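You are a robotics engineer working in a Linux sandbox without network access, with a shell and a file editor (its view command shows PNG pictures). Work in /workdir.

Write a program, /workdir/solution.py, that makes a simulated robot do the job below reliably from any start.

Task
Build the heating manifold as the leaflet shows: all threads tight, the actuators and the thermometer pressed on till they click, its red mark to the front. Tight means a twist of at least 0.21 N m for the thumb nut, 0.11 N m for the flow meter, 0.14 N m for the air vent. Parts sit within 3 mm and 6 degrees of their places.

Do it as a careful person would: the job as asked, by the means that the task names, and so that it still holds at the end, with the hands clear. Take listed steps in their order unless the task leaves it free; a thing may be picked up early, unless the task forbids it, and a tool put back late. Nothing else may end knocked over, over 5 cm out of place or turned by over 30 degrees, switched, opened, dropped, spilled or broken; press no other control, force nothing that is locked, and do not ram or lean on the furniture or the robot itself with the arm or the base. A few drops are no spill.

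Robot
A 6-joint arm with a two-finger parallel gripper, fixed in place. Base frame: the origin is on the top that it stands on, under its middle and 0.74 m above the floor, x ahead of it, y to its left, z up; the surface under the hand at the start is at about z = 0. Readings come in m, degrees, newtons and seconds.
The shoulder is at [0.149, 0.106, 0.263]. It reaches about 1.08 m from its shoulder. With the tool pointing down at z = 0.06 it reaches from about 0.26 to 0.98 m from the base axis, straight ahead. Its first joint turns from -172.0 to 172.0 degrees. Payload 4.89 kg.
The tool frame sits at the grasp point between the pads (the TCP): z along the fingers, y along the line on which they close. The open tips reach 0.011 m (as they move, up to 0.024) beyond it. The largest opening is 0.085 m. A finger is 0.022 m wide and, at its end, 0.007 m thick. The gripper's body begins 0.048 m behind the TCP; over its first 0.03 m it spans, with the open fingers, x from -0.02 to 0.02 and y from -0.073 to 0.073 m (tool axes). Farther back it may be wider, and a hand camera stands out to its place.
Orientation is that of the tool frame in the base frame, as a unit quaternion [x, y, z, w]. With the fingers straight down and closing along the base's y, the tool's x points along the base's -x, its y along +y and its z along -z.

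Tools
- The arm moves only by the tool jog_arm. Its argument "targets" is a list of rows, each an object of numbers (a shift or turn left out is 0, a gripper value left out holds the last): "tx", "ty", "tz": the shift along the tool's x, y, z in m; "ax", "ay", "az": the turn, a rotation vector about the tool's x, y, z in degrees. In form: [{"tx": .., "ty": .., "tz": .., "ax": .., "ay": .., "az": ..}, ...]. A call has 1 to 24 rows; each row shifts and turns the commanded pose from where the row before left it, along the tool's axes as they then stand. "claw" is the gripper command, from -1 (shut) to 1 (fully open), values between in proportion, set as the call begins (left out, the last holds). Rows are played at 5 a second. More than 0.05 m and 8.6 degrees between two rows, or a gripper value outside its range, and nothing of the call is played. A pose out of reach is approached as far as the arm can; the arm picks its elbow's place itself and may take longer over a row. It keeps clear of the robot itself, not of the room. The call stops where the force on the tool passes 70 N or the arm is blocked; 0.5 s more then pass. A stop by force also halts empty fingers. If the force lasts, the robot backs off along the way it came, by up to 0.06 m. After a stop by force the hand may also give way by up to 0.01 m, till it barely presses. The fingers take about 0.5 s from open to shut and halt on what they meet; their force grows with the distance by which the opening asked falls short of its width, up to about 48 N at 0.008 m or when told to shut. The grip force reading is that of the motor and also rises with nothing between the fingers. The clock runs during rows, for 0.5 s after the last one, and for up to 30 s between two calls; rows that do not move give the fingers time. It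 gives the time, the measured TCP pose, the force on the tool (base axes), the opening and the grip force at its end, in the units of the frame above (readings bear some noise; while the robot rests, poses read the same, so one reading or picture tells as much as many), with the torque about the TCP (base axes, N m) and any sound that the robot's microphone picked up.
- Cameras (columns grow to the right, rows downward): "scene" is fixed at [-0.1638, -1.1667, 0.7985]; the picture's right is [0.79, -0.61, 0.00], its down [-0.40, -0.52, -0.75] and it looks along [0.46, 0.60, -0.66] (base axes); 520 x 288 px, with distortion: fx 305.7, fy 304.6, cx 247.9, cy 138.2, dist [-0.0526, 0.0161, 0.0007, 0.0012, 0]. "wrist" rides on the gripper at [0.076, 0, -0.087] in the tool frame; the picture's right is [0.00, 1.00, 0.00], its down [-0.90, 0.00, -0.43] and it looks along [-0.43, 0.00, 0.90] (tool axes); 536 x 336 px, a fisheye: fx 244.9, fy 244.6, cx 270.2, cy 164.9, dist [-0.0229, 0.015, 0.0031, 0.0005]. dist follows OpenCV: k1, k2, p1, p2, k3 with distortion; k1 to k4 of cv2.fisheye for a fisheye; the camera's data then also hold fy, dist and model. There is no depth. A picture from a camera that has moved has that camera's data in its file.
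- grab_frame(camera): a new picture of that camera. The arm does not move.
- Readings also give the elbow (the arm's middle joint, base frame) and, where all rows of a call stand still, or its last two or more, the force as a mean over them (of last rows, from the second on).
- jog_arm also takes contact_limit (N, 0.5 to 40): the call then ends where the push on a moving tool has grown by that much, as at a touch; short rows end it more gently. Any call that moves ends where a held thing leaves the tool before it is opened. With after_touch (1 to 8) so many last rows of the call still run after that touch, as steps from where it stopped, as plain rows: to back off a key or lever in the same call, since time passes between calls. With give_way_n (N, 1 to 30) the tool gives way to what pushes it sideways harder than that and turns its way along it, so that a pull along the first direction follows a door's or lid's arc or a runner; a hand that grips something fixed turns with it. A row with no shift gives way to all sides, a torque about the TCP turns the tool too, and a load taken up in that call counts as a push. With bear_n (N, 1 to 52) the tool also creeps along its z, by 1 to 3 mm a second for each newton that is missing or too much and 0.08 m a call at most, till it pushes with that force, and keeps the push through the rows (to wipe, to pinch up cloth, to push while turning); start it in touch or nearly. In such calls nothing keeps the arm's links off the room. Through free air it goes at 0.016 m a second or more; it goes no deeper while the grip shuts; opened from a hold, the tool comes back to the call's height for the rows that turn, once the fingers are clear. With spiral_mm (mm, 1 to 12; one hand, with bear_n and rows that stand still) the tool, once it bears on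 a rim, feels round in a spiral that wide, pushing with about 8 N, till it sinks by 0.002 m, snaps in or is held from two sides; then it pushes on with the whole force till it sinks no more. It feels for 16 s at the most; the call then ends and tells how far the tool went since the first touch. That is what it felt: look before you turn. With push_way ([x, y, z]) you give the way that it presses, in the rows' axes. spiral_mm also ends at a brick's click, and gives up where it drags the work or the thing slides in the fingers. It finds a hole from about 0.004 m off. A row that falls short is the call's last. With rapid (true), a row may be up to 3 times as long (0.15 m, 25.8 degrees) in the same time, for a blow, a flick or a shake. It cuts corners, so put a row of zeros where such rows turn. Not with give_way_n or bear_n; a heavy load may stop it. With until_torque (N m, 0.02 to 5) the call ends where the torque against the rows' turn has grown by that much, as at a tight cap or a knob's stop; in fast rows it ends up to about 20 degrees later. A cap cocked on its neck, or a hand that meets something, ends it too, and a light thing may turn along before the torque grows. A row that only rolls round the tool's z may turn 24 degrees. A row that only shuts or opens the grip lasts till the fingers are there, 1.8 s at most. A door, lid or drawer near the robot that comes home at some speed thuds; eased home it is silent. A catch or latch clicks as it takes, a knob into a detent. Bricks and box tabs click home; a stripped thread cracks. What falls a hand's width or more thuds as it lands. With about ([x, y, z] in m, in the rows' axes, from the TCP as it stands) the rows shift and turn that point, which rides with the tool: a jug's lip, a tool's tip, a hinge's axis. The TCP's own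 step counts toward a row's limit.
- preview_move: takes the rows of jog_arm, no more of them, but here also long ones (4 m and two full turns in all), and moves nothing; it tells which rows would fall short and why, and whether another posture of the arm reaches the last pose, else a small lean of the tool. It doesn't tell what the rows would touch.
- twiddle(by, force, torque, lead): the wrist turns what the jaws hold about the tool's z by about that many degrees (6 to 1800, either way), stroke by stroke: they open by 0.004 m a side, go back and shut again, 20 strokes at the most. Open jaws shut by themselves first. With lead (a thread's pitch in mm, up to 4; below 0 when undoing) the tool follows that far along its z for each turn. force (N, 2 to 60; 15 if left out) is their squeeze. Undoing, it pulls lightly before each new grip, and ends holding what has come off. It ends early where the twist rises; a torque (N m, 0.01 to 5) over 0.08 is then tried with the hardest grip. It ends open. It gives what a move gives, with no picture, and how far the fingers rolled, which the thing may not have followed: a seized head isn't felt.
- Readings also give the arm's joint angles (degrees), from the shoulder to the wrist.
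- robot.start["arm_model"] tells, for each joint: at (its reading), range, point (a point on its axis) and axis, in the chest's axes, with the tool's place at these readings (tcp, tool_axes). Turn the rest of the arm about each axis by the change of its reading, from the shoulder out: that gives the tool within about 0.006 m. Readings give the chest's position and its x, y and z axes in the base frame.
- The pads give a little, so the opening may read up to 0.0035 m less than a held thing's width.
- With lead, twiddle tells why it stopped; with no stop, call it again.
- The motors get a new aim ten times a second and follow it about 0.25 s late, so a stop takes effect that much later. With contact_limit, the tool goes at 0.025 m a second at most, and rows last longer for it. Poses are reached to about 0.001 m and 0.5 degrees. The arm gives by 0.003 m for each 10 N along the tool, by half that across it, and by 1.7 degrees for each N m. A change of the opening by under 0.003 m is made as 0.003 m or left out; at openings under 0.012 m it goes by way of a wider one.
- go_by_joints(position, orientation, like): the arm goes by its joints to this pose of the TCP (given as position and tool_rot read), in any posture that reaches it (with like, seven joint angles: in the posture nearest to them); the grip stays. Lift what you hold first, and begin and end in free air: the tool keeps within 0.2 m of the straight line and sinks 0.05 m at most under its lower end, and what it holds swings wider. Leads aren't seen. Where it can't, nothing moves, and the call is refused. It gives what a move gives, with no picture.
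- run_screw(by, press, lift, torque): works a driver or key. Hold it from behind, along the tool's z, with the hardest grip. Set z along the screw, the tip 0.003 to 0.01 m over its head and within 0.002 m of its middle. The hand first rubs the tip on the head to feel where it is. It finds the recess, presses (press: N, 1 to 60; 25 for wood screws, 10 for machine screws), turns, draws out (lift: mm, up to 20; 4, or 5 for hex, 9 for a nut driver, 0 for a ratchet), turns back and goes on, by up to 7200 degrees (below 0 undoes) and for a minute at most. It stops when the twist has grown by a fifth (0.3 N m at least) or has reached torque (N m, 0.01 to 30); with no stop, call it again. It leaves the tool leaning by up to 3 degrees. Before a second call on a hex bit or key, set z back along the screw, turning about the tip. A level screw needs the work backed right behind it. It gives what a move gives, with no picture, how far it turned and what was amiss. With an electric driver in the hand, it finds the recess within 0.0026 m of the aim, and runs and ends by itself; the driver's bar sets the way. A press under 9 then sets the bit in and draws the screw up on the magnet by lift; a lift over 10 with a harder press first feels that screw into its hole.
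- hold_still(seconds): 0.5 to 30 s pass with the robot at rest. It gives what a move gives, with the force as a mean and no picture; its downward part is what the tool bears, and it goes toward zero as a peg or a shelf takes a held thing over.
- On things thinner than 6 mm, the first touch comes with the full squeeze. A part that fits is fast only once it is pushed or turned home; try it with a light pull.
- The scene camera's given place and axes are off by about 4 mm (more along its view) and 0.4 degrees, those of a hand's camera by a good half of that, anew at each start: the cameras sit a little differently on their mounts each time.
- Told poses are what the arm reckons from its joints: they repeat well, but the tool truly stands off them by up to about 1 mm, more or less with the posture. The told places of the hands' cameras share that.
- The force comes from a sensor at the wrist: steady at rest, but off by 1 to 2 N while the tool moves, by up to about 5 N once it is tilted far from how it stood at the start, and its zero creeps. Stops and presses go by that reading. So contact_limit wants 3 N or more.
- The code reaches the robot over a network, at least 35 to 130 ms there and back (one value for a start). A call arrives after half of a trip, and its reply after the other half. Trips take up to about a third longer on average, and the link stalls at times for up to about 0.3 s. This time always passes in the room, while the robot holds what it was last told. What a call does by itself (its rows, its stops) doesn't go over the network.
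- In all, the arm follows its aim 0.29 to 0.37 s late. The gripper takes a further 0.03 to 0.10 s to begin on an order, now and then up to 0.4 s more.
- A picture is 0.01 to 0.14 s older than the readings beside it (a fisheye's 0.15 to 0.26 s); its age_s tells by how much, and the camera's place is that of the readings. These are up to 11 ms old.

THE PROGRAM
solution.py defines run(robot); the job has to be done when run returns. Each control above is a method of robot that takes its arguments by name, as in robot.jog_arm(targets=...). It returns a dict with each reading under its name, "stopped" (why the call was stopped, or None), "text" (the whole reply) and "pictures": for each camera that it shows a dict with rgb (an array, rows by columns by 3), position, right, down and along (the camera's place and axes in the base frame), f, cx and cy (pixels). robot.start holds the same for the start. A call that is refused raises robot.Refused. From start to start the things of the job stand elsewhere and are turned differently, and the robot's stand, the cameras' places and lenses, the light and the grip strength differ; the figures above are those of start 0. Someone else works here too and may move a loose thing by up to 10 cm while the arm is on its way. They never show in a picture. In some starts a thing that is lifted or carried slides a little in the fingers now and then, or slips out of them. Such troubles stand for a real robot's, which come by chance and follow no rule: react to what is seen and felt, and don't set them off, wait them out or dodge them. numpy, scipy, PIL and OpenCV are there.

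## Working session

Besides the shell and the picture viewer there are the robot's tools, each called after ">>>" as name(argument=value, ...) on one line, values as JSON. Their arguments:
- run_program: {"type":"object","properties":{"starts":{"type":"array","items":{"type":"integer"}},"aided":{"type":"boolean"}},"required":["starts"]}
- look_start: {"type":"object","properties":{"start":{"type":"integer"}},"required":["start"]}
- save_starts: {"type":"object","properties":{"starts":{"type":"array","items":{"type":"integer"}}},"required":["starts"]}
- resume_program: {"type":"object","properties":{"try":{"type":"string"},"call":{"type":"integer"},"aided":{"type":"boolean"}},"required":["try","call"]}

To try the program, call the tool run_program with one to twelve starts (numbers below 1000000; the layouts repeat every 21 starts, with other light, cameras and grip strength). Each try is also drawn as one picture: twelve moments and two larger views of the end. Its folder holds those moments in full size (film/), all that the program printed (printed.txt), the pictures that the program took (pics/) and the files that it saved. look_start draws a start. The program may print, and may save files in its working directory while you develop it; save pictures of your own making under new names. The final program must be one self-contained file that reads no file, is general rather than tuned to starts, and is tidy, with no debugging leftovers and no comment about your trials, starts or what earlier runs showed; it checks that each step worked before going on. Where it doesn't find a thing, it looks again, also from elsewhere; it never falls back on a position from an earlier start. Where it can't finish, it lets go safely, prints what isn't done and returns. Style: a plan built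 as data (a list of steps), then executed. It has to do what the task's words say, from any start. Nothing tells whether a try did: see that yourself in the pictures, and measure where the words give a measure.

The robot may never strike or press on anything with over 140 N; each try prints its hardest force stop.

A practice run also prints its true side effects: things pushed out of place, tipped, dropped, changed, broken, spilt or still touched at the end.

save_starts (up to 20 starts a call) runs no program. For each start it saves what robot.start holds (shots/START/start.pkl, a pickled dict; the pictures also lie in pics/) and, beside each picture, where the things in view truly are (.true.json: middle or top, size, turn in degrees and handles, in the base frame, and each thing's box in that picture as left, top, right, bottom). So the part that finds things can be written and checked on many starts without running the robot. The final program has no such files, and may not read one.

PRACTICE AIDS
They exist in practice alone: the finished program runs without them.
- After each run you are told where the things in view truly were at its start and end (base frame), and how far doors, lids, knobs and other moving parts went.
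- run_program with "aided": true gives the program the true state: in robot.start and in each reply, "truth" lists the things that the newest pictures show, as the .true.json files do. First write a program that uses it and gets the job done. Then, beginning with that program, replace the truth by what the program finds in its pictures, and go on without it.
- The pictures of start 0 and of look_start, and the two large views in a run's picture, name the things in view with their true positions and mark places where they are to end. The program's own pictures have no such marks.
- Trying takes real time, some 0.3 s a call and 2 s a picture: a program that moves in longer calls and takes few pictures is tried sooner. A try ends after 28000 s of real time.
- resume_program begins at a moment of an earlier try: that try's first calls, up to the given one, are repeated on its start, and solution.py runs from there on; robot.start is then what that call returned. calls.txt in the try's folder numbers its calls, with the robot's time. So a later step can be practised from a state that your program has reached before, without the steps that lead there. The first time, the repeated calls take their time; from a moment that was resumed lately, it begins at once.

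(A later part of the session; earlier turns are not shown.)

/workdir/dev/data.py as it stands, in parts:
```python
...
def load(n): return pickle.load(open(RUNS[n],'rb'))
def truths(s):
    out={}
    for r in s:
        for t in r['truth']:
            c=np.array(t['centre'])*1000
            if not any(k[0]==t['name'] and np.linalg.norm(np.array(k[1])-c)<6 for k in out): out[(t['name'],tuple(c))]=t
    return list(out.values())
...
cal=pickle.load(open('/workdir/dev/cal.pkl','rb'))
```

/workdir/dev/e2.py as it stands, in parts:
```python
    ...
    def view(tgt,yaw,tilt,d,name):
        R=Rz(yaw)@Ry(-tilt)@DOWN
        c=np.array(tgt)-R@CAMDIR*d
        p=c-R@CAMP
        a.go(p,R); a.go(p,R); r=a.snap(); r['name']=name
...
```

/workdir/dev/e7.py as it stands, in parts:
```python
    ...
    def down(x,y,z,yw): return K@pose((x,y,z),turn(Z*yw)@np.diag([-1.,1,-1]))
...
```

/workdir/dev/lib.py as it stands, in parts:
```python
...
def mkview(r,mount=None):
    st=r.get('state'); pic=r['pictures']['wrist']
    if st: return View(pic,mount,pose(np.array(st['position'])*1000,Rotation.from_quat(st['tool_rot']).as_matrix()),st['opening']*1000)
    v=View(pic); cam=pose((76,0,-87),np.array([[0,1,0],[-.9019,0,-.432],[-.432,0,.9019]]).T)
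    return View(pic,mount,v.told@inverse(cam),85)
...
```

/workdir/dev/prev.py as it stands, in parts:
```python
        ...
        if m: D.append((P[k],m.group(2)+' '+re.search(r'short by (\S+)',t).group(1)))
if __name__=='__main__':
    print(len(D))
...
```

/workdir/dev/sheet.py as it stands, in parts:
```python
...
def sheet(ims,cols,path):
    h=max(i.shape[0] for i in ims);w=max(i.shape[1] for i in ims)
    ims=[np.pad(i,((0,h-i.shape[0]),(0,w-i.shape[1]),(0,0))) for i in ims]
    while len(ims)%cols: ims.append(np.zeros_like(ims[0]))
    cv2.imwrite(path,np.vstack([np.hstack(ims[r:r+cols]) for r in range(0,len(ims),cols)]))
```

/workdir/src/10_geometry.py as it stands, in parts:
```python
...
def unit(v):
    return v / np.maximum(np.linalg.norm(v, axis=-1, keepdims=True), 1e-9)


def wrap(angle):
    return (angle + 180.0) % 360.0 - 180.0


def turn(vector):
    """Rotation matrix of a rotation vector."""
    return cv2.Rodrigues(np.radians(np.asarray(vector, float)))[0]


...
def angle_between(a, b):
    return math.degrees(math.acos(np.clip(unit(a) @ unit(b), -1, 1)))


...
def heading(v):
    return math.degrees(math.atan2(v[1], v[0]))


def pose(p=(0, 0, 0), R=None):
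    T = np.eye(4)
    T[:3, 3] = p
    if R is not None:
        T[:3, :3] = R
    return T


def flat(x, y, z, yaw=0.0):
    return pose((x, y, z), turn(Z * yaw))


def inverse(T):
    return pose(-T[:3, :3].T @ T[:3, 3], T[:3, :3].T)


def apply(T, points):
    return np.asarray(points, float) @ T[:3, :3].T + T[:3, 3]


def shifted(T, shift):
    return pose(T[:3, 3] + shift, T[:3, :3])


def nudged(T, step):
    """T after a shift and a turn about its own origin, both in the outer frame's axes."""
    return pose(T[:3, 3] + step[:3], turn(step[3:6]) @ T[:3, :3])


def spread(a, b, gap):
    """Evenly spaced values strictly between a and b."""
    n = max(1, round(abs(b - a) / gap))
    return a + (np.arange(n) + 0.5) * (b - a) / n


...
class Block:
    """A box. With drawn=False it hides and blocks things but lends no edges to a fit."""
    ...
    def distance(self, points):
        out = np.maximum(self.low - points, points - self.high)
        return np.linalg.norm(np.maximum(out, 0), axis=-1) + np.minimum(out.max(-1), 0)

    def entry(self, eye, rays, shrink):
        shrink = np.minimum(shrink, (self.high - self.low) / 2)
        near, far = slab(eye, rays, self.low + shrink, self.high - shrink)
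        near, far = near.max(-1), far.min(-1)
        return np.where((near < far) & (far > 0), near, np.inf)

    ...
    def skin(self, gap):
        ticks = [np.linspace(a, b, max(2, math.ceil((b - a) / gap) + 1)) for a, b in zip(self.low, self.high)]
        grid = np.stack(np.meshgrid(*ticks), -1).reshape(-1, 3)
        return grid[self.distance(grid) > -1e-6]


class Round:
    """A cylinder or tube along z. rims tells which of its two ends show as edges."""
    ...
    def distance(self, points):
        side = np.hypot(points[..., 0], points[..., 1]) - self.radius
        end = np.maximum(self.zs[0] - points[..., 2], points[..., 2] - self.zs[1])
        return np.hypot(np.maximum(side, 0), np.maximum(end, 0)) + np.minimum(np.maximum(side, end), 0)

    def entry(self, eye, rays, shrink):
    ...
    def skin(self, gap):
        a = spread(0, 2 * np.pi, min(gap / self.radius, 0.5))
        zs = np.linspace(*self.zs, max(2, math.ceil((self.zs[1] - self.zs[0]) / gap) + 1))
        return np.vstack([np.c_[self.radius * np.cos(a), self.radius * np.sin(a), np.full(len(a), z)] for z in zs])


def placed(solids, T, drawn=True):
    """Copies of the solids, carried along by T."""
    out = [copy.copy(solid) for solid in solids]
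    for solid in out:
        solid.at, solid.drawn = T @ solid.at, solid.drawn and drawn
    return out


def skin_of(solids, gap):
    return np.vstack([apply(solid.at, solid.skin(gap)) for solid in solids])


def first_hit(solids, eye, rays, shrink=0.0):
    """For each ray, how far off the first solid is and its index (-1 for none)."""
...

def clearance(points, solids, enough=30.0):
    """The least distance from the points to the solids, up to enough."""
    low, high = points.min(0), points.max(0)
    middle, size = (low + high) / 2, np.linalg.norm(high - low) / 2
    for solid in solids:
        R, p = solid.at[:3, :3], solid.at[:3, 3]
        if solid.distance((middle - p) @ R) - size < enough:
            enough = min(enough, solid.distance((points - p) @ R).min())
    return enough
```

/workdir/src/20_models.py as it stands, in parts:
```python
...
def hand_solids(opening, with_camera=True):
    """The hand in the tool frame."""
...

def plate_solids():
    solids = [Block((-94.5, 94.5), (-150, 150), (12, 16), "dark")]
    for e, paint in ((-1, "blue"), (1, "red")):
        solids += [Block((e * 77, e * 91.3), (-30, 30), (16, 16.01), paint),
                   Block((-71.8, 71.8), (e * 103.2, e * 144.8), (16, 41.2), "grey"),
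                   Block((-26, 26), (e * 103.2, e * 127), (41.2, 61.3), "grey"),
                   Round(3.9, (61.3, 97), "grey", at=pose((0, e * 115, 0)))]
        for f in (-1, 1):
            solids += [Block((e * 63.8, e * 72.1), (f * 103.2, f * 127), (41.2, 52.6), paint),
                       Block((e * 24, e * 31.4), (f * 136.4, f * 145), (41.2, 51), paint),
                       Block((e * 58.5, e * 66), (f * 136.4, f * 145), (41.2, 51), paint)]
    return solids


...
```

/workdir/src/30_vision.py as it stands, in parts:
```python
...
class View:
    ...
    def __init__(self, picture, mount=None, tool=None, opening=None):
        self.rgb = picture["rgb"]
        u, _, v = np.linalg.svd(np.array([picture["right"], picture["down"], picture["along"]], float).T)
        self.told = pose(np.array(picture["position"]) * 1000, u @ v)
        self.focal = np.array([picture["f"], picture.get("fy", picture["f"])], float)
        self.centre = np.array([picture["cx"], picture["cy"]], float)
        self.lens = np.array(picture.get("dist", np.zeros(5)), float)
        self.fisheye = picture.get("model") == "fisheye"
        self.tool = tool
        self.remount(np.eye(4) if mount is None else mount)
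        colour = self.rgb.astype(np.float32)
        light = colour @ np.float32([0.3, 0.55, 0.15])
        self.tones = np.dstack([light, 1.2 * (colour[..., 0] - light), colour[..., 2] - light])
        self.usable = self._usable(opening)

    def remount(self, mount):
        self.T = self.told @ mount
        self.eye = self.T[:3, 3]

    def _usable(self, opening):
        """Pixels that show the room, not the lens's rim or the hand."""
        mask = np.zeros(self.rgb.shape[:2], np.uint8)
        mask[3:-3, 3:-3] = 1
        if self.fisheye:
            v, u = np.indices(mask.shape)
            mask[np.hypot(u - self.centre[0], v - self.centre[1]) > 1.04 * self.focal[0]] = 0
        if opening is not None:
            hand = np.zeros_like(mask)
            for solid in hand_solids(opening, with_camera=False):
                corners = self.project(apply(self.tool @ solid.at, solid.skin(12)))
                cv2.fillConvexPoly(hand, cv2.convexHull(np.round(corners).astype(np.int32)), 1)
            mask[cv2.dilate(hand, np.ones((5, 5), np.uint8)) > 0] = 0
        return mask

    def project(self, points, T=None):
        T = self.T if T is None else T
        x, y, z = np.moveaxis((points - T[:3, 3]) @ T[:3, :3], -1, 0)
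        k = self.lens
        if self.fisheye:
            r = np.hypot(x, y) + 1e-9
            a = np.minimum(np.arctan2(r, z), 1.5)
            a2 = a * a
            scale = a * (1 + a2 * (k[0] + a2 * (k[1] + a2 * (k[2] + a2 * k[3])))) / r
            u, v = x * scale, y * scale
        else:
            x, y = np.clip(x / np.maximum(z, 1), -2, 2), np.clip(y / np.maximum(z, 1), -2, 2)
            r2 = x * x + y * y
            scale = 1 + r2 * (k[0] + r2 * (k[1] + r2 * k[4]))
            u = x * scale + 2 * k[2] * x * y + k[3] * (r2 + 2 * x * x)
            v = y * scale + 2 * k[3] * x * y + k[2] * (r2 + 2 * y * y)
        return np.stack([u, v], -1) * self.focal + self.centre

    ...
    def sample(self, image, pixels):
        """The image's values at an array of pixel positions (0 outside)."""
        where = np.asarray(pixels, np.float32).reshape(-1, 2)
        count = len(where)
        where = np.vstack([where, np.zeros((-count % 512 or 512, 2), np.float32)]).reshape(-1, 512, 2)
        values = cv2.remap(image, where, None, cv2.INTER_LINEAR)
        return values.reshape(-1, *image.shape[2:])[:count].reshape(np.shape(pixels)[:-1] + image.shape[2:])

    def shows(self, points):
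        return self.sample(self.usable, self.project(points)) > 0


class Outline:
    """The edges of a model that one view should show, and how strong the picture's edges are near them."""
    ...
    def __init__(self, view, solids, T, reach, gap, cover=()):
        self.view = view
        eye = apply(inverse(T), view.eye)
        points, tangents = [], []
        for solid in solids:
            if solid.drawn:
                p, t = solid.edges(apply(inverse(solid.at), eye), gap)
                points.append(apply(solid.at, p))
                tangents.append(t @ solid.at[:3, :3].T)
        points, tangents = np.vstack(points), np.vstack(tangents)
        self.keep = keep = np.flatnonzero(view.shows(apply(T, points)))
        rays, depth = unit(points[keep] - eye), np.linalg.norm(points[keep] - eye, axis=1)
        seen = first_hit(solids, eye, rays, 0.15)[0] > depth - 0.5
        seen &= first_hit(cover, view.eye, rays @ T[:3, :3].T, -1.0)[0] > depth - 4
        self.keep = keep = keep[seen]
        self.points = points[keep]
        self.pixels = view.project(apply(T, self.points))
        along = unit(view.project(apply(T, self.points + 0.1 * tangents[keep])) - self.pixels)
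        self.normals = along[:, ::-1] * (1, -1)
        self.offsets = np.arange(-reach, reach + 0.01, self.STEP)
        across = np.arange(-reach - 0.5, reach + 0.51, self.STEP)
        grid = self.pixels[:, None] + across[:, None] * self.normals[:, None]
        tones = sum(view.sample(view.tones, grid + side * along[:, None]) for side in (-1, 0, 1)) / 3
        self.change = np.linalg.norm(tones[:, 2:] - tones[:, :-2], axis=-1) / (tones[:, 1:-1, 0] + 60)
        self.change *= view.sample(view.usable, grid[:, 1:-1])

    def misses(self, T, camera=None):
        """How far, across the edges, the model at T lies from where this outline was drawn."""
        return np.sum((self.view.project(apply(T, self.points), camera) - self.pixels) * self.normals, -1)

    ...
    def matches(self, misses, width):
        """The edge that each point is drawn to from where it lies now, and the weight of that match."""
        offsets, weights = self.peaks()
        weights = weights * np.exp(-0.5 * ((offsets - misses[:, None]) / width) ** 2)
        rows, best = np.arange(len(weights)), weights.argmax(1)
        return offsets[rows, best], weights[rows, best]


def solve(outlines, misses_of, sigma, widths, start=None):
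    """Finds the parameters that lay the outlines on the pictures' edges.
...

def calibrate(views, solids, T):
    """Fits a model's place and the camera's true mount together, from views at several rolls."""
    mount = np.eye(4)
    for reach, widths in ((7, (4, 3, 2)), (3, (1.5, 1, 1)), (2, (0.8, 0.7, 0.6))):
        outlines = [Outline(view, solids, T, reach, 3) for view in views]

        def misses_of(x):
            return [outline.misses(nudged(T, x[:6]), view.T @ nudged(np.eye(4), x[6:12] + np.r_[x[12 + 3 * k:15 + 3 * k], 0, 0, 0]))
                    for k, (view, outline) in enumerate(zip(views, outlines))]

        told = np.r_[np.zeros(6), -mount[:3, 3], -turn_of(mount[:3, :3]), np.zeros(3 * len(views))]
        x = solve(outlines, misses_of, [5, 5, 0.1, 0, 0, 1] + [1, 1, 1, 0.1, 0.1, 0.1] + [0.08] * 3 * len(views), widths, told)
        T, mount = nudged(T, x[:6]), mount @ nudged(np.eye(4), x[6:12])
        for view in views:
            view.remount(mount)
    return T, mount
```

View /workdir/v/s0.png

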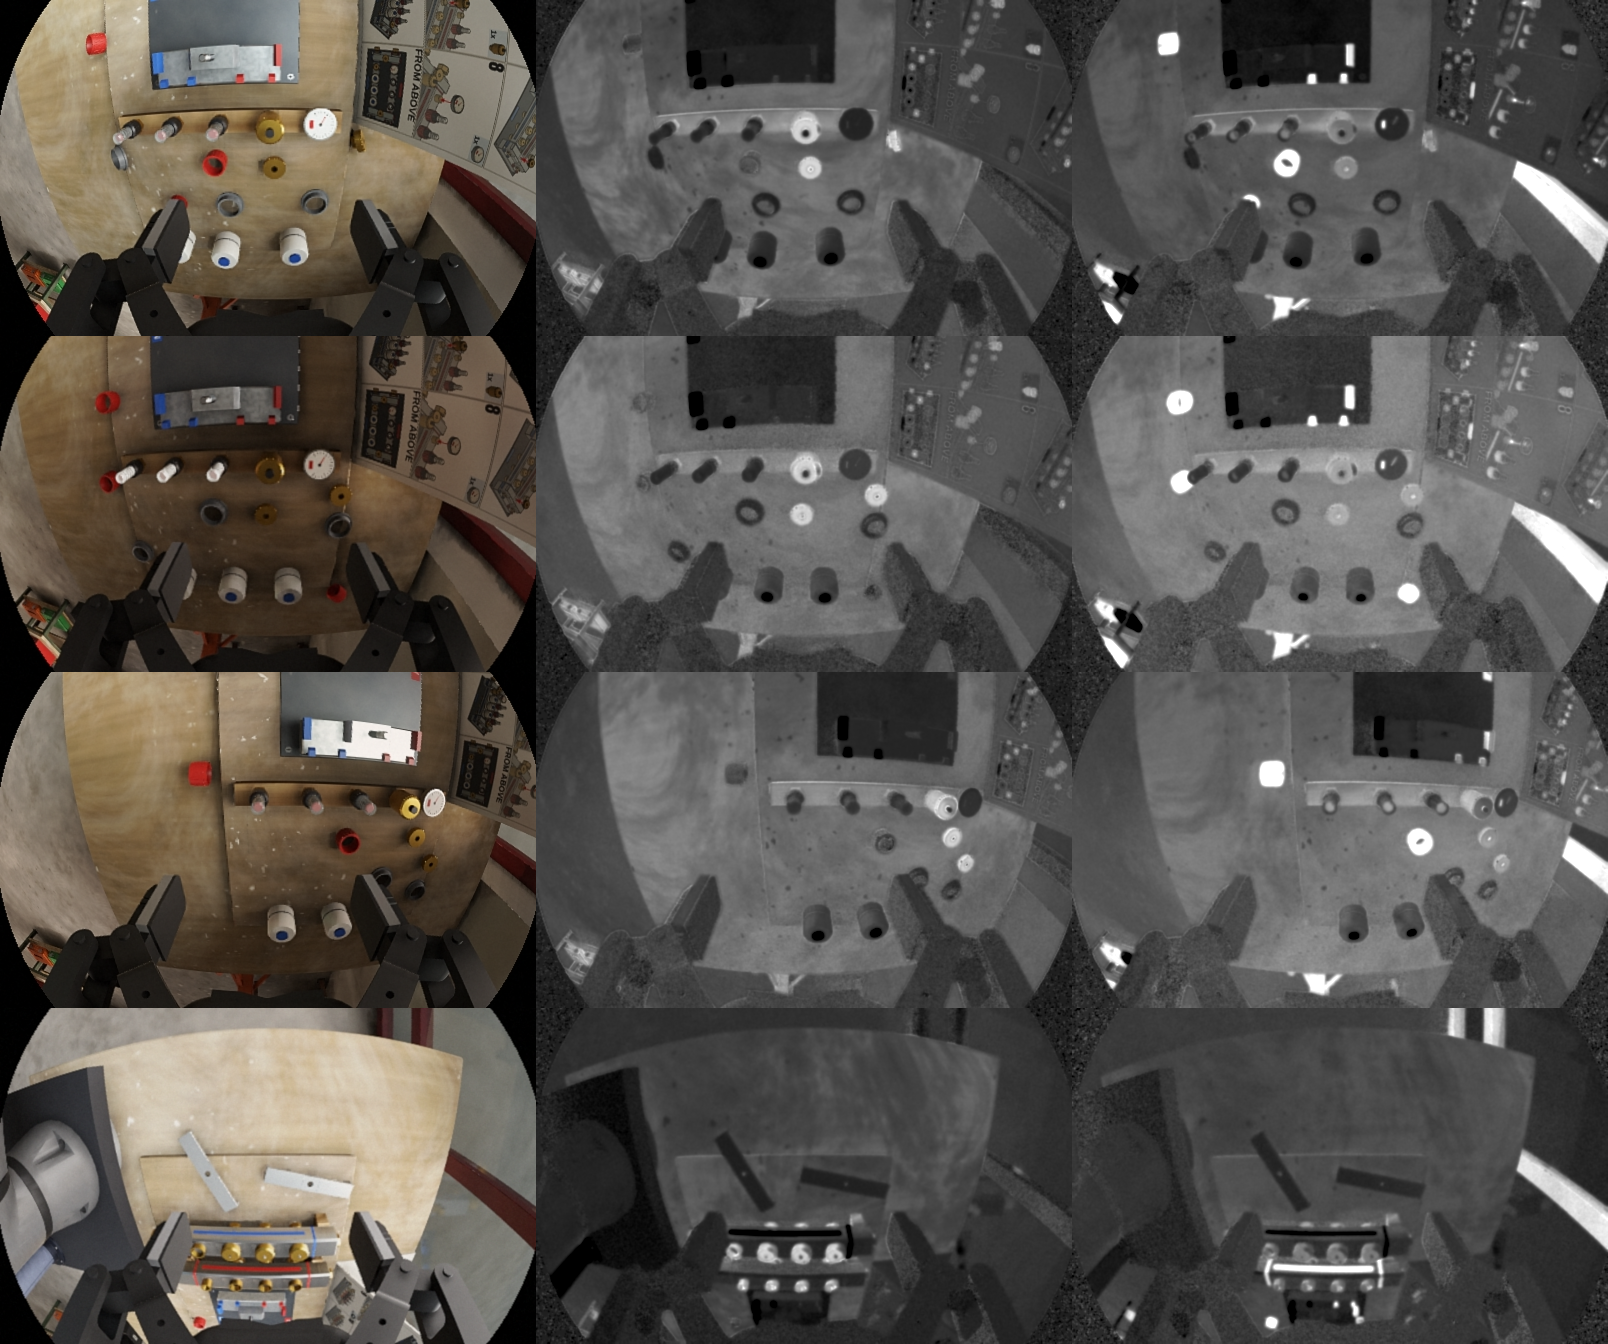

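```bash
cd /workdir && python - <<'E'
import re
p='src/10_geometry.py'; s=open(p).read()
s=s[:s.index('def clearance(')]+'''class Crowd:
    """Many solids, with quick ways to single out those that matter."""

    def __init__(self, solids):
        self.solids = list(solids)
        self.turns = np.array([solid.at[:3, :3] for solid in self.solids])
        self.middles = np.array([apply(solid.at, (solid.low + solid.high) / 2) for solid in self.solids])
        self.halves = np.array([(solid.high - solid.low) / 2 for solid in self.solids])

    def gaps(self, points):
        """For each solid, a lower bound on its distance from the nearest point."""
        local = np.einsum("nkj,kji->nki", np.reshape(points, (-1, 1, 3)) - self.middles, self.turns)
        return np.linalg.norm(np.maximum(np.abs(local) - self.halves, 0), axis=-1).min(0)

    def in_line(self, eye, point, radius):
        """The solids that may show in front of or behind a ball."""
        line = point + np.arange(-np.linalg.norm(point - eye), 120, 20)[:, None] * unit(point - eye)
        return [self.solids[k] for k in np.flatnonzero(self.gaps(line) < radius + 10)]

    def clearance(self, points, radii=0.0, enough=20.0):
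        """The least distance between some balls and the solids, up to enough."""
        middle = points.mean(0)
        gaps = self.gaps(middle) - np.max(np.linalg.norm(points - middle, axis=1) + radii)
        for k in np.argsort(gaps):
            if gaps[k] >= enough:
                break
            solid = self.solids[k]
            enough = min(enough, np.min(solid.distance((points - solid.at[:3, 3]) @ solid.at[:3, :3]) - radii))
        return enough
'''
open(p,'w').write(s)

p='src/20_models.py'; s=open(p).read()
s=s[:s.index('def plate_solids')]+'''RED, BLUE, BRASS, GREY = range(4)
BOARD_TOP, CRADLE_TOP, BAR_HEIGHT = 12.0, 35.0, 36.0
TABLE = Block((-430, 362), (-610, 630), (-30, 0))
BOARD = Block((-168, 168), (-430, 448), (0, BOARD_TOP))
RACK = Block((-150, 150), (-209.5, -181.5), (BOARD_TOP, 27))
LEAFLET = Block((0, 130), (-200, 225), (0, 315), at=pose((175, 0, 0), turn(Y * 30)))
CRADLES = [Block((x - 12, x + 12), (y - 27, y + 27), (BOARD_TOP, 47)) for x in (-107, 121) for y in (244.5, 324.5)]
ROBOT_STAND = [Block((-100, 152), (-219, 132), (64, 102)), Round(105, (0, 64)), Round(30, (100, 900), at=pose((-60, -180, 0)))]


def plate_solids():
    solids = [Block((-94.5, 94.5), (-150, 150), (BOARD_TOP, 16), GREY)]
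    for e, paint in ((-1, BLUE), (1, RED)):
        solids += [Block((e * 77, e * 91.3), (-30, 30), (16, 16.01), paint),
                   Block((-71.8, 71.8), (e * 103.2, e * 144.8), (16, 41.2), GREY),
                   Block((-26, 26), (e * 103.2, e * 127), (41.2, 61.3), GREY),
                   Round(3.9, (61.3, 97), GREY, at=pose((0, e * 115, 0)))]
        for f in (-1, 1):
            solids += [Block((e * 63.8, e * 72.1), (f * 103.2, f * 127), (41.2, 52.6), paint),
                       Block((e * 24, e * 31.4), (f * 136.4, f * 145), (41.2, 51), paint),
                       Block((e * 58.5, e * 66), (f * 136.4, f * 145), (41.2, 51), paint)]
    return solids


def bar_solids(paint, first_port, other_ports):
    """A bar lies along x with its union toward +x."""
    lengthwise = pose((0, 0, 18), turn(Y * 90))
    solids = [Block((-135, 135), (-18, 18), (3, 33), GREY), Block((-135, 135), (-15, 15), (0, BAR_HEIGHT), GREY),
              Block((-86.5, 86.5), (-18.05, 18.05), (14.1, 21.9), paint),
              Round(14, (135, 161), BRASS, drawn=False, at=lengthwise), Round(12, (-141, -135), BRASS, drawn=False, at=lengthwise)]
    solids += [Block((e * 99, e * 102), (-15.05, 15.05), (30, BAR_HEIGHT + 0.05), paint) for e in (-1, 1)]
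    for x in (75, 25, -25, -75):
        solids += placed(first_port if x == 75 else other_ports, pose((x, 0, BAR_HEIGHT)))
        solids += [Round(9, (-18, 0), BRASS, drawn=False, at=pose((x, 0, 0)))]
    return solids


class Kind:
    """A sort of part, in a frame at the middle of its foot.

    The fingers close along its y, on the stretch hold = (width, from z, to z). symmetry is the least
    turn about z that leaves it alike (0: any); a reversible part is the same upside down."""

    def __init__(self, name, solids, paint, hold, symmetry=0, reversible=False, in_rack=None):
        self.name, self.solids, self.paint, self.hold = name, solids, paint, hold
        self.symmetry, self.reversible, self.in_rack = symmetry, reversible, in_rack
        self.skin = skin_of(solids, 5)
        low, high = self.skin.min(0), self.skin.max(0)
        self.long = high[0] - low[0] > 100
        self.middle = np.array([0, 0, (max(low[2], 0) + high[2]) / 2])
        self.radius = np.linalg.norm(self.skin - self.middle, axis=1).max()
        self.halo = Block(*zip(low - 4, high + 4)).skin(np.prod(high - low + 8) ** (1 / 3) / 10)
        self.paints = np.array([solid.paint for solid in solids] + [paint])


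PLATE = Kind("base plate", plate_solids(), GREY, None, symmetry=360)
BOSS = [Round(11.1, (0, 10), BRASS, bore=8.8)]
VALVE = [Round(14.3, (0, 10), BRASS), Round(12.2, (10, 12), BRASS, rims=(False, True)), Round(1.5, (12, 15), GREY, drawn=False)]
FLOW_BAR = Kind("flow bar", bar_solids(RED, [Round(8.9, (0, 15.7), BRASS, bore=5.5)], BOSS), GREY, (36, 13, 33), symmetry=360)
RETURN_BAR = Kind("return bar", bar_solids(BLUE, BOSS, VALVE), GREY, (36, 13, 33), symmetry=360)
STRAP = Kind("clamp strap", [Block((-67, 67), (-12, 12), (8, 12.5), GREY), Round(4.1, (12.5, 12.51), GREY, rims=(False, True))]
             + [Block((e * 64, e * 67), (-12, 12), (0, 8), GREY) for e in (-1, 1)], GREY, (24, 3, 12.5), symmetry=180)
NUT = Kind("thumb nut", [Round(8, (0, 6), BRASS, bore=3.8), Round(14.9, (6, 16), BRASS, bore=3.8)], BRASS, (29.5, 6.5, 16))
METER = Kind("flow meter", [Round(8, (0, 8), BRASS), Round(10, (8, 15), BRASS, rims=(False, False)), Round(10.7, (15, 32), GREY),
                            Round(7, (32, 61), GREY)], GREY, (21.4, 23, 32), in_rack=19)
LOCK_RING = Kind("lock ring", [Round(15, (0, 22), RED, bore=12.3)], RED, (30, 7, 22), reversible=True)
VENT = Kind("air vent", [Round(8, (0, 8), BRASS), Round(10.3, (8, 16), BRASS, rims=(False, False)), Round(15, (16, 47.6), BRASS),
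                         Round(12.8, (47.6, 50), BRASS, rims=(False, True)), Round(4.3, (50, 58), GREY)], BRASS, (30, 31, 47.6), in_rack=19)
THERMOMETER = Kind("thermometer", [Round(5, (0, 14.5), BRASS), Round(20.2, (14.5, 25.7), GREY)], GREY, (40.4, 16, 25.7),
                   symmetry=360, in_rack=15)
ADAPTER = Kind("adapter ring", [Round(21.6, (0, 3), GREY, bore=14.9), Round(17.4, (3, 12), GREY, bore=14.9)], GREY, (34.8, 4.5, 12))
ACTUATOR = Kind("valve actuator", [Round(21.7, (0, 16), GREY), Round(21.7, (16, 43), GREY, rims=(False, True)),
                                   Round(19.2, (43, 47.4), GREY, rims=(False, True)), Round(8.6, (47.4, 50.6), BLUE)], GREY, (43.4, 26, 43))
'''
open(p,'w').write(s)

p='src/30_vision.py'; s=open(p).read()
old=s[s.index("        colour = self.rgb.astype"):s.index("    def remount")]
s=s.replace(old,'''        self.usable = self._usable(opening)
        r, g, b = cv2.split(self.rgb.astype(np.float32))
        self.tones = np.dstack([0.3 * r + 0.55 * g + 0.15 * b, 1.2 * (r - g), 1.5 * (g - b)])
        self.dimness = 10 + 0.3 * np.median(self.tones[self.usable > 0, 0])
        self.paints = self._paints(*(cv2.GaussianBlur(c, (0, 0), 0.6) for c in (r, g, b)))

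''')
s=s.replace('''    def project(self''','''    def _paints(self, r, g, b):
        """How surely each pixel is red, blue, brass or grey, as against the wood around it."""
        warmth, yellow = (r - b) / (r + 12), (g - b) / (g + 12)
        usual = np.percentile(warmth[self.usable > 0], 70)
        coarse = np.where(self.usable > 0, warmth, usual)[2::4, 2::4]
        wood = cv2.medianBlur(np.uint8(np.clip(coarse, 0, 1) * 255), 25).astype(np.float32) / 255
        wood = np.maximum(cv2.resize(wood, r.shape[::-1]), 0.6 * max(usual, 0.2))
        red, blue = ((r - g) / (r + 12) - 0.3) / 0.15, ((b - r) / (b + 12) - 0.15) / 0.15
        brass = np.minimum((yellow - 0.7 * wood - 0.08) / 0.12, 1 - red)
        grey = np.minimum((0.85 - warmth / wood) / 0.35, 1 - blue)
        return np.clip(np.dstack([red, blue, brass, grey]), 0, 1).astype(np.float32)

    def project(self''')
s=s.replace("(tones[:, 1:-1, 0] + 60)","(tones[:, 1:-1, 0] + view.dimness)")
open(p,'w').write(s)
E
cd dev && cat > f1.py <<'E'
from data import *
ims=[]
for n,i in ((4,5),(9,5),(15,4),(19,1),(4,2),(9,2),(9,0),(4,0)):
    v=mkview(load(n)[i]); P=v.paints
    ims+=[v.rgb[...,::-1],np.uint8(np.clip(P@np.array([[0,0,255],[255,0,0],[0,220,220],[150,150,150]]),0,255))*v.usable[...,None]]
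sheet(ims,4,'../v/s0.png')
E
python f1.py
```

```text
(no output)
```

View /workdir/v/s0.png

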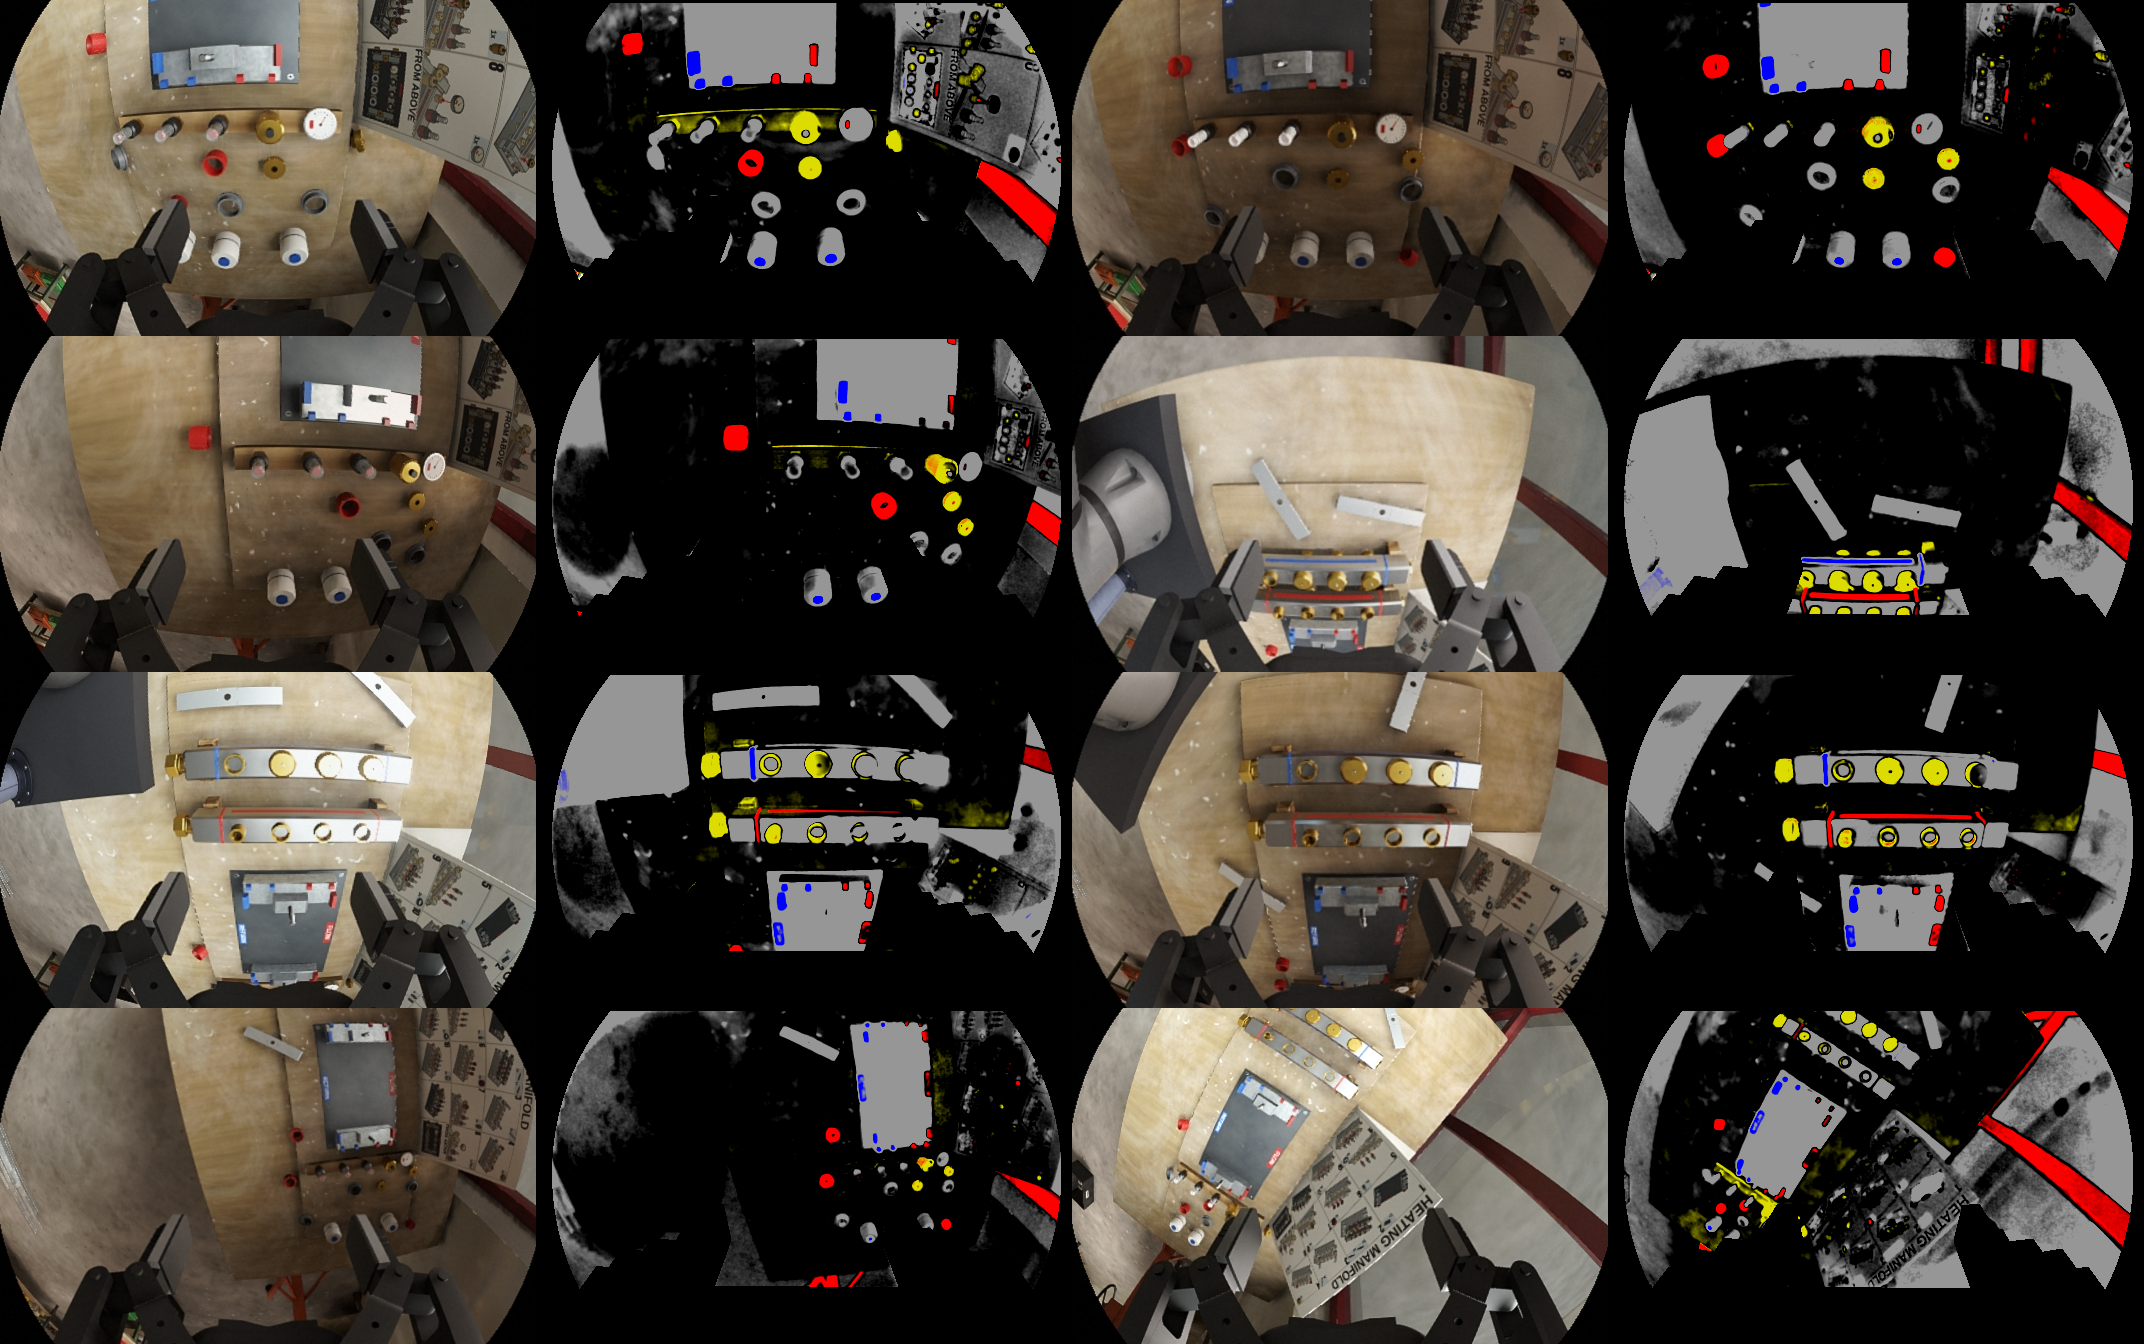

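```bash
cd /workdir && python - <<'E'
p='src/30_vision.py'; s=open(p).read()
s=s.replace("red, blue = ((r - g) / (r + 12) - 0.3) / 0.15,","red, blue = ((r - g) / (r + 12) - 0.6 * wood - 0.15) / 0.15,")
s=s.replace("(yellow - 0.7 * wood - 0.08) / 0.12","(yellow - 0.7 * wood - 0.11) / 0.12")
s=s.replace('''            hand = np.zeros_like(mask)
            for solid in hand_solids(opening, with_camera=False):
                corners = self.project(apply(self.tool @ solid.at, solid.skin(12)))
                cv2.fillConvexPoly(hand, cv2.convexHull(np.round(corners).astype(np.int32)), 1)
            mask[cv2.dilate(hand, np.ones((5, 5), np.uint8)) > 0] = 0
        return mask
''','''            mask[self.shadow(placed(hand_solids(opening, with_camera=False), self.tool))] = 0
        return mask

    def shadow(self, solids):
        """The pixels that some solids take up."""
        mask = np.zeros(self.rgb.shape[:2], np.uint8)
        for solid in solids:
            corners = self.project(apply(solid.at, solid.skin(max(12, np.max(solid.high - solid.low) / 8))))
            cv2.fillConvexPoly(mask, cv2.convexHull(np.round(corners).astype(np.int32)), 1)
        return cv2.dilate(mask, np.ones((5, 5), np.uint8)) > 0
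''')
s=s.replace('''def calibrate(views, solids, T):
    """Fits a model's place and the camera's true mount together, from views at several rolls."""''','''def calibrate(views, T):
    """Fits the plate's place and the camera's true mount together, from views at several rolls."""''').replace("Outline(view, solids, T, reach, 3)","Outline(view, PLATE.solids, T, reach, 3)")
s=s.replace('''        self.keep = keep = np.flatnonzero''','''        keep = np.flatnonzero''')
s+='''

class Sighting:
    """Lays the model of one kind of part on some views, near a given place."""

    def __init__(self, views, kind, near, others):
        self.kind, self.gap = kind, 4 if kind.long else 2.5
        middle = apply(near, kind.middle)
        views = [view for view in views if view.shows(apply(near, kind.halo)).mean() > 0.3]
        self.views = sorted(views, key=lambda view: np.linalg.norm(view.eye - middle) / view.shows(apply(near, kind.halo)).mean())[:3]
        self.covers = [others.in_line(view.eye, middle, kind.radius + 10) for view in self.views]

    def _outlines(self, T, reach):
        return [Outline(view, self.kind.solids, T, reach, self.gap, cover) for view, cover in zip(self.views, self.covers)]

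    def fit(self, T, sigma, reaches=(6, 2.5), axes=np.eye(3)):
        """The pose near T that suits the pictures' edges; sigma holds three shifts and three turns in the given axes."""
        middle, total = pose(self.kind.middle), np.zeros(6)
        for reach in reaches if self.views else ():
            def moved(x):
                return nudged(T @ middle, np.r_[axes @ x[:3], axes @ x[3:]]) @ inverse(middle)

            outlines = self._outlines(T, reach)
            x = solve(outlines, lambda x: [o.misses(moved(x)) for o in outlines], sigma, reach * np.array([0.55, 0.4, 0.3]), -total)
            T, total = moved(x), total + x
        return T

    def score(self, T):
        """How well the views bear the part out at T, from 0 to 1, by its colours and its edges."""
        right, judged = 0.0, 20.0
        points = apply(T, self.kind.halo)
        for view, cover in zip(self.views, self.covers):
            pixels, rays = view.project(points), unit(points - view.eye)
            depth, index = first_hit(self.kind.solids, apply(inverse(T), view.eye), rays @ T[:3, :3])
            seen = (view.sample(view.usable, pixels) > 0) & (first_hit(cover, view.eye, rays)[0] >= depth - 4)
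            match = view.sample(view.paints, pixels)[np.arange(len(index)), self.kind.paints[index]]
            right += match[seen & (index >= 0)].sum()
            judged += np.sum(seen & (index >= 0)) + match[seen & (index < 0)].sum()
        edges = np.concatenate([[0.0] * 3] + [o.matches(np.zeros(len(o.points)), 0.7)[1] for o in self._outlines(T, 2)])
        return (right / judged + edges.mean()) / 2


def likely_places(views, kind, frame, extent, heights, others, count):
    """Poses of the part's middle where the views, laid flat on levels of the frame, show its colours in its shape."""
    cell = max(3.0, kind.radius / 25)
    xs, ys = np.meshgrid(np.arange(*extent[0], cell), np.arange(*extent[1], cell), indexing="ij")
    paints = sorted(set(kind.paints))
    weights = [np.dstack([view.usable * ~view.shadow([s for s in others if s.paint in (paint, None)]) for paint in paints])
               .astype(np.float32) for view in views]
    spots = np.vstack([kind.halo[kind.halo[:, 2] == kind.halo[:, 2].max()] * (s, s, 1) for s in (0.9, 1.15)])
    index = first_hit(kind.solids, Z * 5000, unit(spots - Z * 5000))[1]
    layers = np.searchsorted(paints, kind.paints[index])
    groups = np.where(index < 0, -1, layers)
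    worth = np.array([(-1 if g < 0 else 1 if paints[g] == kind.paint else 0.4) / np.sum(groups == g) for g in groups])
    pad, found = math.ceil(1.3 * kind.radius / cell) + 2, []
    for z in heights:
        total, seen = 0, 0.3
        for view, weight in zip(views, weights):
            pixels = view.project(apply(frame, np.dstack([xs, ys, xs * 0 + z]))).astype(np.float32)
            w = cv2.remap(weight, pixels, None, cv2.INTER_NEAREST).reshape(*xs.shape, -1)
            total, seen = total + w * cv2.remap(view.paints, pixels, None, cv2.INTER_LINEAR)[..., paints], seen + w
        level = np.pad(total / seen, ((pad, pad), (pad, pad), (0, 0)))
        size = math.ceil(min(kind.radius, 40) / cell)
        i, j = np.nonzero(cv2.blur(level[..., paints.index(kind.paint)], (size, size)) > 0.3)
        i, j = np.clip(i, pad, pad + xs.shape[0] - 1), np.clip(j, pad, pad + xs.shape[1] - 1)
        for yaw in range(0, kind.symmetry, 6) if kind.long else [0]:
            di, dj = np.round(spots @ turn(Z * yaw)[:2].T / cell).astype(int).T
            scores = sum(w * level[i + a, j + b, layer] for a, b, layer, w in zip(di, dj, layers, worth))
            found.append(np.c_[scores, xs[i - pad, j - pad], ys[i - pad, j - pad], i * 0 + z, i * 0 + yaw][scores > 0.15])
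    found, places = np.vstack(found), []
    while len(found) and len(places) < count:
        best = found[found[:, 0].argmax()]
        places.append(frame @ flat(*best[1:]))
        same = np.hypot(*(found[:, 1:3] - best[1:3]).T) < min(kind.radius, 45)
        found = found[~same | (np.abs(wrap(found[:, 4] - best[4])) > 90) & (kind.symmetry == 360)]
    return places
'''
open(p,'w').write(s)
E
cat > src/35_bench.py <<'E'
# ---------------------------------------------------------------- what lies where

LEVEL = (4, 4, 0, 0, 0, 0)
SURE, LIKELY = 0.68, 0.5


class Thing:
    def __init__(self, kind, T):
        self.kind, self.T, self.fitted = kind, T, False

    @property
    def middle(self):
        return apply(self.T, self.kind.middle)

    @property
    def tilt(self):
        return angle_between(self.T[:3, 2], Z)


def find_plate(views):
    """The plate's pose on the table, or None."""
    best, nothing = (LIKELY, None), Crowd(ROBOT_STAND)
    for place in likely_places(views, PLATE, np.eye(4), ((-300, 1100), (-1100, 1100)), (25,), ROBOT_STAND, 4):
        T = shifted(place, -Z * place[2, 3])
        sighting = Sighting(views, PLATE, T, nothing)
        T = sighting.fit(T, (10, 10, 0, 0, 0, 3), (7, 5, 2.5))
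        best = max(best, (sighting.score(T), T), key=lambda pair: pair[0])
    return best[1]


class Bench:
    """The kit, and the parts that have been found on and around it."""

    def __init__(self, kit):
        self.kit = kit
        self.plate = Thing(PLATE, kit)
        self.things = []

    def crowd(self, without=(), floor=True):
        solids = ROBOT_STAND + placed([LEAFLET, RACK] + CRADLES + [TABLE, BOARD] * floor, self.kit)
        for thing in [self.plate] + self.things:
            if thing not in without:
                solids = solids + placed(thing.kind.solids, thing.T)
        return Crowd(solids)

    def ground(self, points):
        """The height of what lies under each point."""
        local, height = apply(inverse(self.kit), points), np.zeros(len(points))
        for block in (BOARD, PLATE.solids[0], RACK):
            height[np.all((local[:, :2] > block.low[:2]) & (local[:, :2] < block.high[:2]), axis=1)] = block.high[2]
        return height

    def resting(self, kind, T):
        """T, raised or lowered till the part stands on the table, in the rack or in its cradle."""
        x, y = apply(inverse(self.kit), T[:3, 3])[:2]
        if T[2, 2] > 0.99 and kind.in_rack and RACK.distance(np.array([x, y, 20])) < 0:
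            return shifted(T, Z * (kind.in_rack - T[2, 3]))
        if T[2, 2] > 0.99 and kind in (FLOW_BAR, RETURN_BAR) and any(c.low[1] < y < c.high[1] for c in CRADLES):
            return shifted(T, Z * (CRADLE_TOP - T[2, 3]))
        points = apply(T, kind.skin)
        return shifted(T, Z * np.max(self.ground(points) - points[:, 2]))

    def _laid(self, kind, R, eye, point):
        """The part turned by R and resting with its middle on a line of sight."""
        for _ in range(2):
            T = self.resting(kind, pose(point - R @ kind.middle, R))
            point = eye + (point - eye) * (apply(T, kind.middle)[2] - eye[2]) / (point[2] - eye[2])
        return pose(point - R @ kind.middle, R)

    def identify(self, views, kind, place, others, any_way):
        """The best score and pose for a part whose middle shows at place, upright or lying any way."""
        sighting = Sighting(views, kind, place @ pose(-kind.middle), others)
        if not sighting.views:
            return 0.0, place
        eye, point, spin = sighting.views[0].eye, place[:3, 3], 5 * kind.long
        T = sighting.fit(self._laid(kind, place[:3, :3], eye, point), (6, 6, 0, 0, 0, spin), (7, 4, 2.5))
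        level = sighting.fit(self.resting(kind, T), (3, 3, 0, 0, 0, spin), (2.5,))
        found = [(sighting.score(level) + 0.03, level)]
        if any_way:
            if kind.long:
                turns = [place[:3, :3] @ turn(v) for v in (Y * 6, -Y * 6, X * 20, -X * 20, X * 90, -X * 90, X * 180)]
            else:
                turns = [turn(Z * a) @ turn(Y * tilt) for tilt in range(0, 91 if kind.reversible else 181, 30)
                         for a in spread(0, 360, 30 / max(math.sin(math.radians(tilt)), 0.05))]
            rough = [sighting.fit(self._laid(kind, R, eye, point), (4, 4, 1.5, 5, 5, 5), (5,)) for R in turns]
            for T in sorted(rough, key=sighting.score)[-4:] + [level]:
                T = sighting.fit(T, (3, 3, 1.5, 6, 6, 6), (4, 2.5, 2))
                found.append((sighting.score(T), T))
        score, T = max(found, key=lambda pair: pair[0])
        return score, T @ pose(2 * kind.middle, turn(Y * 180)) if kind.reversible and T[2, 2] < 0 else T

    def search(self, views, wanted, extent=((-425, 357), (-605, 625))):
        """Adds the parts that the views show, up to the wanted number of each kind."""
        for any_way, enough in ((False, SURE), (True, LIKELY)):
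            others, found = self.crowd(floor=False), []
            known = [solid for solid in others.solids if solid.paint != WOOD]
            for kind, count in wanted.items():
                missing = count - sum(thing.kind is kind for thing in self.things)
                if missing > 0:
                    heights = (22, 45) if kind.middle[2] > 12 else (15,)
                    heights = (70,) if kind in (FLOW_BAR, RETURN_BAR) else heights
                    for place in likely_places(views, kind, self.kit, extent, heights, known, missing + (1 if any_way else 3)):
                        found.append(self.identify(views, kind, place, others, any_way) + (kind,))
            for score, T, kind in sorted(found, key=lambda entry: -entry[0]):
                room = all(Crowd(placed(thing.kind.solids, thing.T)).clearance(apply(T, kind.skin), enough=0) > -4
                           and np.linalg.norm(thing.middle - apply(T, kind.middle)) > 15 for thing in self.things)
                if score > enough and room and sum(thing.kind is kind for thing in self.things) < wanted[kind]:
                    self.things.append(Thing(kind, T))
                    self.things[-1].score = score
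E
sed -i 's/^RED, BLUE, BRASS, GREY = range(4)/RED, BLUE, BRASS, GREY, WOOD = range(5)/; s/(BOARD_TOP, 27))/(BOARD_TOP, 27), WOOD)/; s/(BOARD_TOP, 47)) for/(BOARD_TOP, 47), WOOD) for/' src/20_models.py
cd dev && cat > t1.py <<'E'
from data import *
WANT={FLOW_BAR:1,RETURN_BAR:1,STRAP:2,NUT:2,METER:3,LOCK_RING:3,VENT:1,THERMOMETER:1,ADAPTER:3,ACTUATOR:3}
def report(b,T,only_bad=True):
    out=[]
    for th in b.things:
        c=[t for t in T if t['name']==th.kind.name]; mid=th.middle
        if th.kind in(FLOW_BAR,RETURN_BAR): mid=apply(th.T,(10,0,17))
        t=min(c,key=lambda t:np.linalg.norm(np.array(t['centre'])*1000-mid)) if c else None
        d=np.linalg.norm(np.array(t['centre'])*1000-mid) if t else 99
        out.append('%s %.2f %s'%(th.kind.name[:6] if th.kind is not FLOW_BAR else 'fbar',getattr(th,'score',0),('d%.0f'%d+(' t%.0f/%.0f'%(th.tilt,t['tilt']) if th.tilt>2 or t['tilt']>2 else '')) if d<25 else str(np.round(apply(inverse(b.kit),mid)).astype(int))+' t%.0f'%th.tilt))
    return out
if __name__=='__main__':
  for n in map(int,sys.argv[1:]):
    s=load(n);K,M=cal[n];T=truths(s); t0=time.time()
    P=find_plate([mkview(s[0])]); t1=time.time()
    V=[mkview(r,M) for r in s[1:10]]; b=Bench(K); b.search(V,WANT)
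    print(n,'plate',None if P is None else np.round(np.r_[(inverse(K)@P)[:2,3],heading((inverse(K)@P)[:3,0])],1),'%.1f %.1f'%(t1-t0,time.time()-t1),len(b.things),' | '.join(report(b,T)))
E
python t1.py 0 4 9
```

```text
0 plate [-1.1 -2.1 -0. ] 1.7 19.1 17 thumb  0.81 d1 | clamp  0.78 d1 | lock r 0.78 d1 | lock r 0.78 d1 | lock r 0.76 d1 | adapte 0.72 d0 | thermo 0.72 [ 120 -194   28] t0 | adapte 0.72 d1 | flow m 0.70 [   0 -195   50] t0 | thumb  0.74 d1 t16/18 | flow m 0.65 d1 | adapte 0.64 d0 | return 0.62 d1 | fbar 0.60 d1 | clamp  0.58 d5 t173/6 | valve  0.58 [  90 -412   38] t130 | valve  0.53 d18 t106/0
4 plate [-3.5  2.3  0. ] 1.8 19.5 15 clamp  0.81 d1 | lock r 0.80 d1 | thermo 0.74 [ 120 -194   28] t0 | adapte 0.71 d1 | adapte 0.71 d1 | lock r 0.70 d0 | thumb  0.70 d1 | lock r 0.79 d1 t30/29 | thumb  0.70 d1 t68/68 | flow m 0.65 d1 | flow m 0.65 d1 | flow m 0.64 [   0 -195   49] t0 | return 0.63 d1 | fbar 0.62 d1 | valve  0.59 [ 101 -407   38] t131
9 plate [-2.7 -3.8  0. ] 0.8 16.6 18 lock r 0.80 d1 | lock r 0.77 d1 | thumb  0.73 d1 | thumb  0.71 d1 | air ve 0.71 [  60 -195   48] t0 | flow m 0.70 d1 | adapte 0.69 d2 | adapte 0.68 d1 | flow m 0.68 d1 | clamp  0.82 d1 t5/5 | lock r 0.76 d4 t89/90 | flow m 0.70 [   0 -195   50] t0 | adapte 0.68 d2 | return 0.61 d1 | clamp  0.61 d2 t9/5 | valve  0.59 [  89 -409   39] t131 | fbar 0.59 d1 | thermo 0.58 [ 116 -194   34] t8
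```

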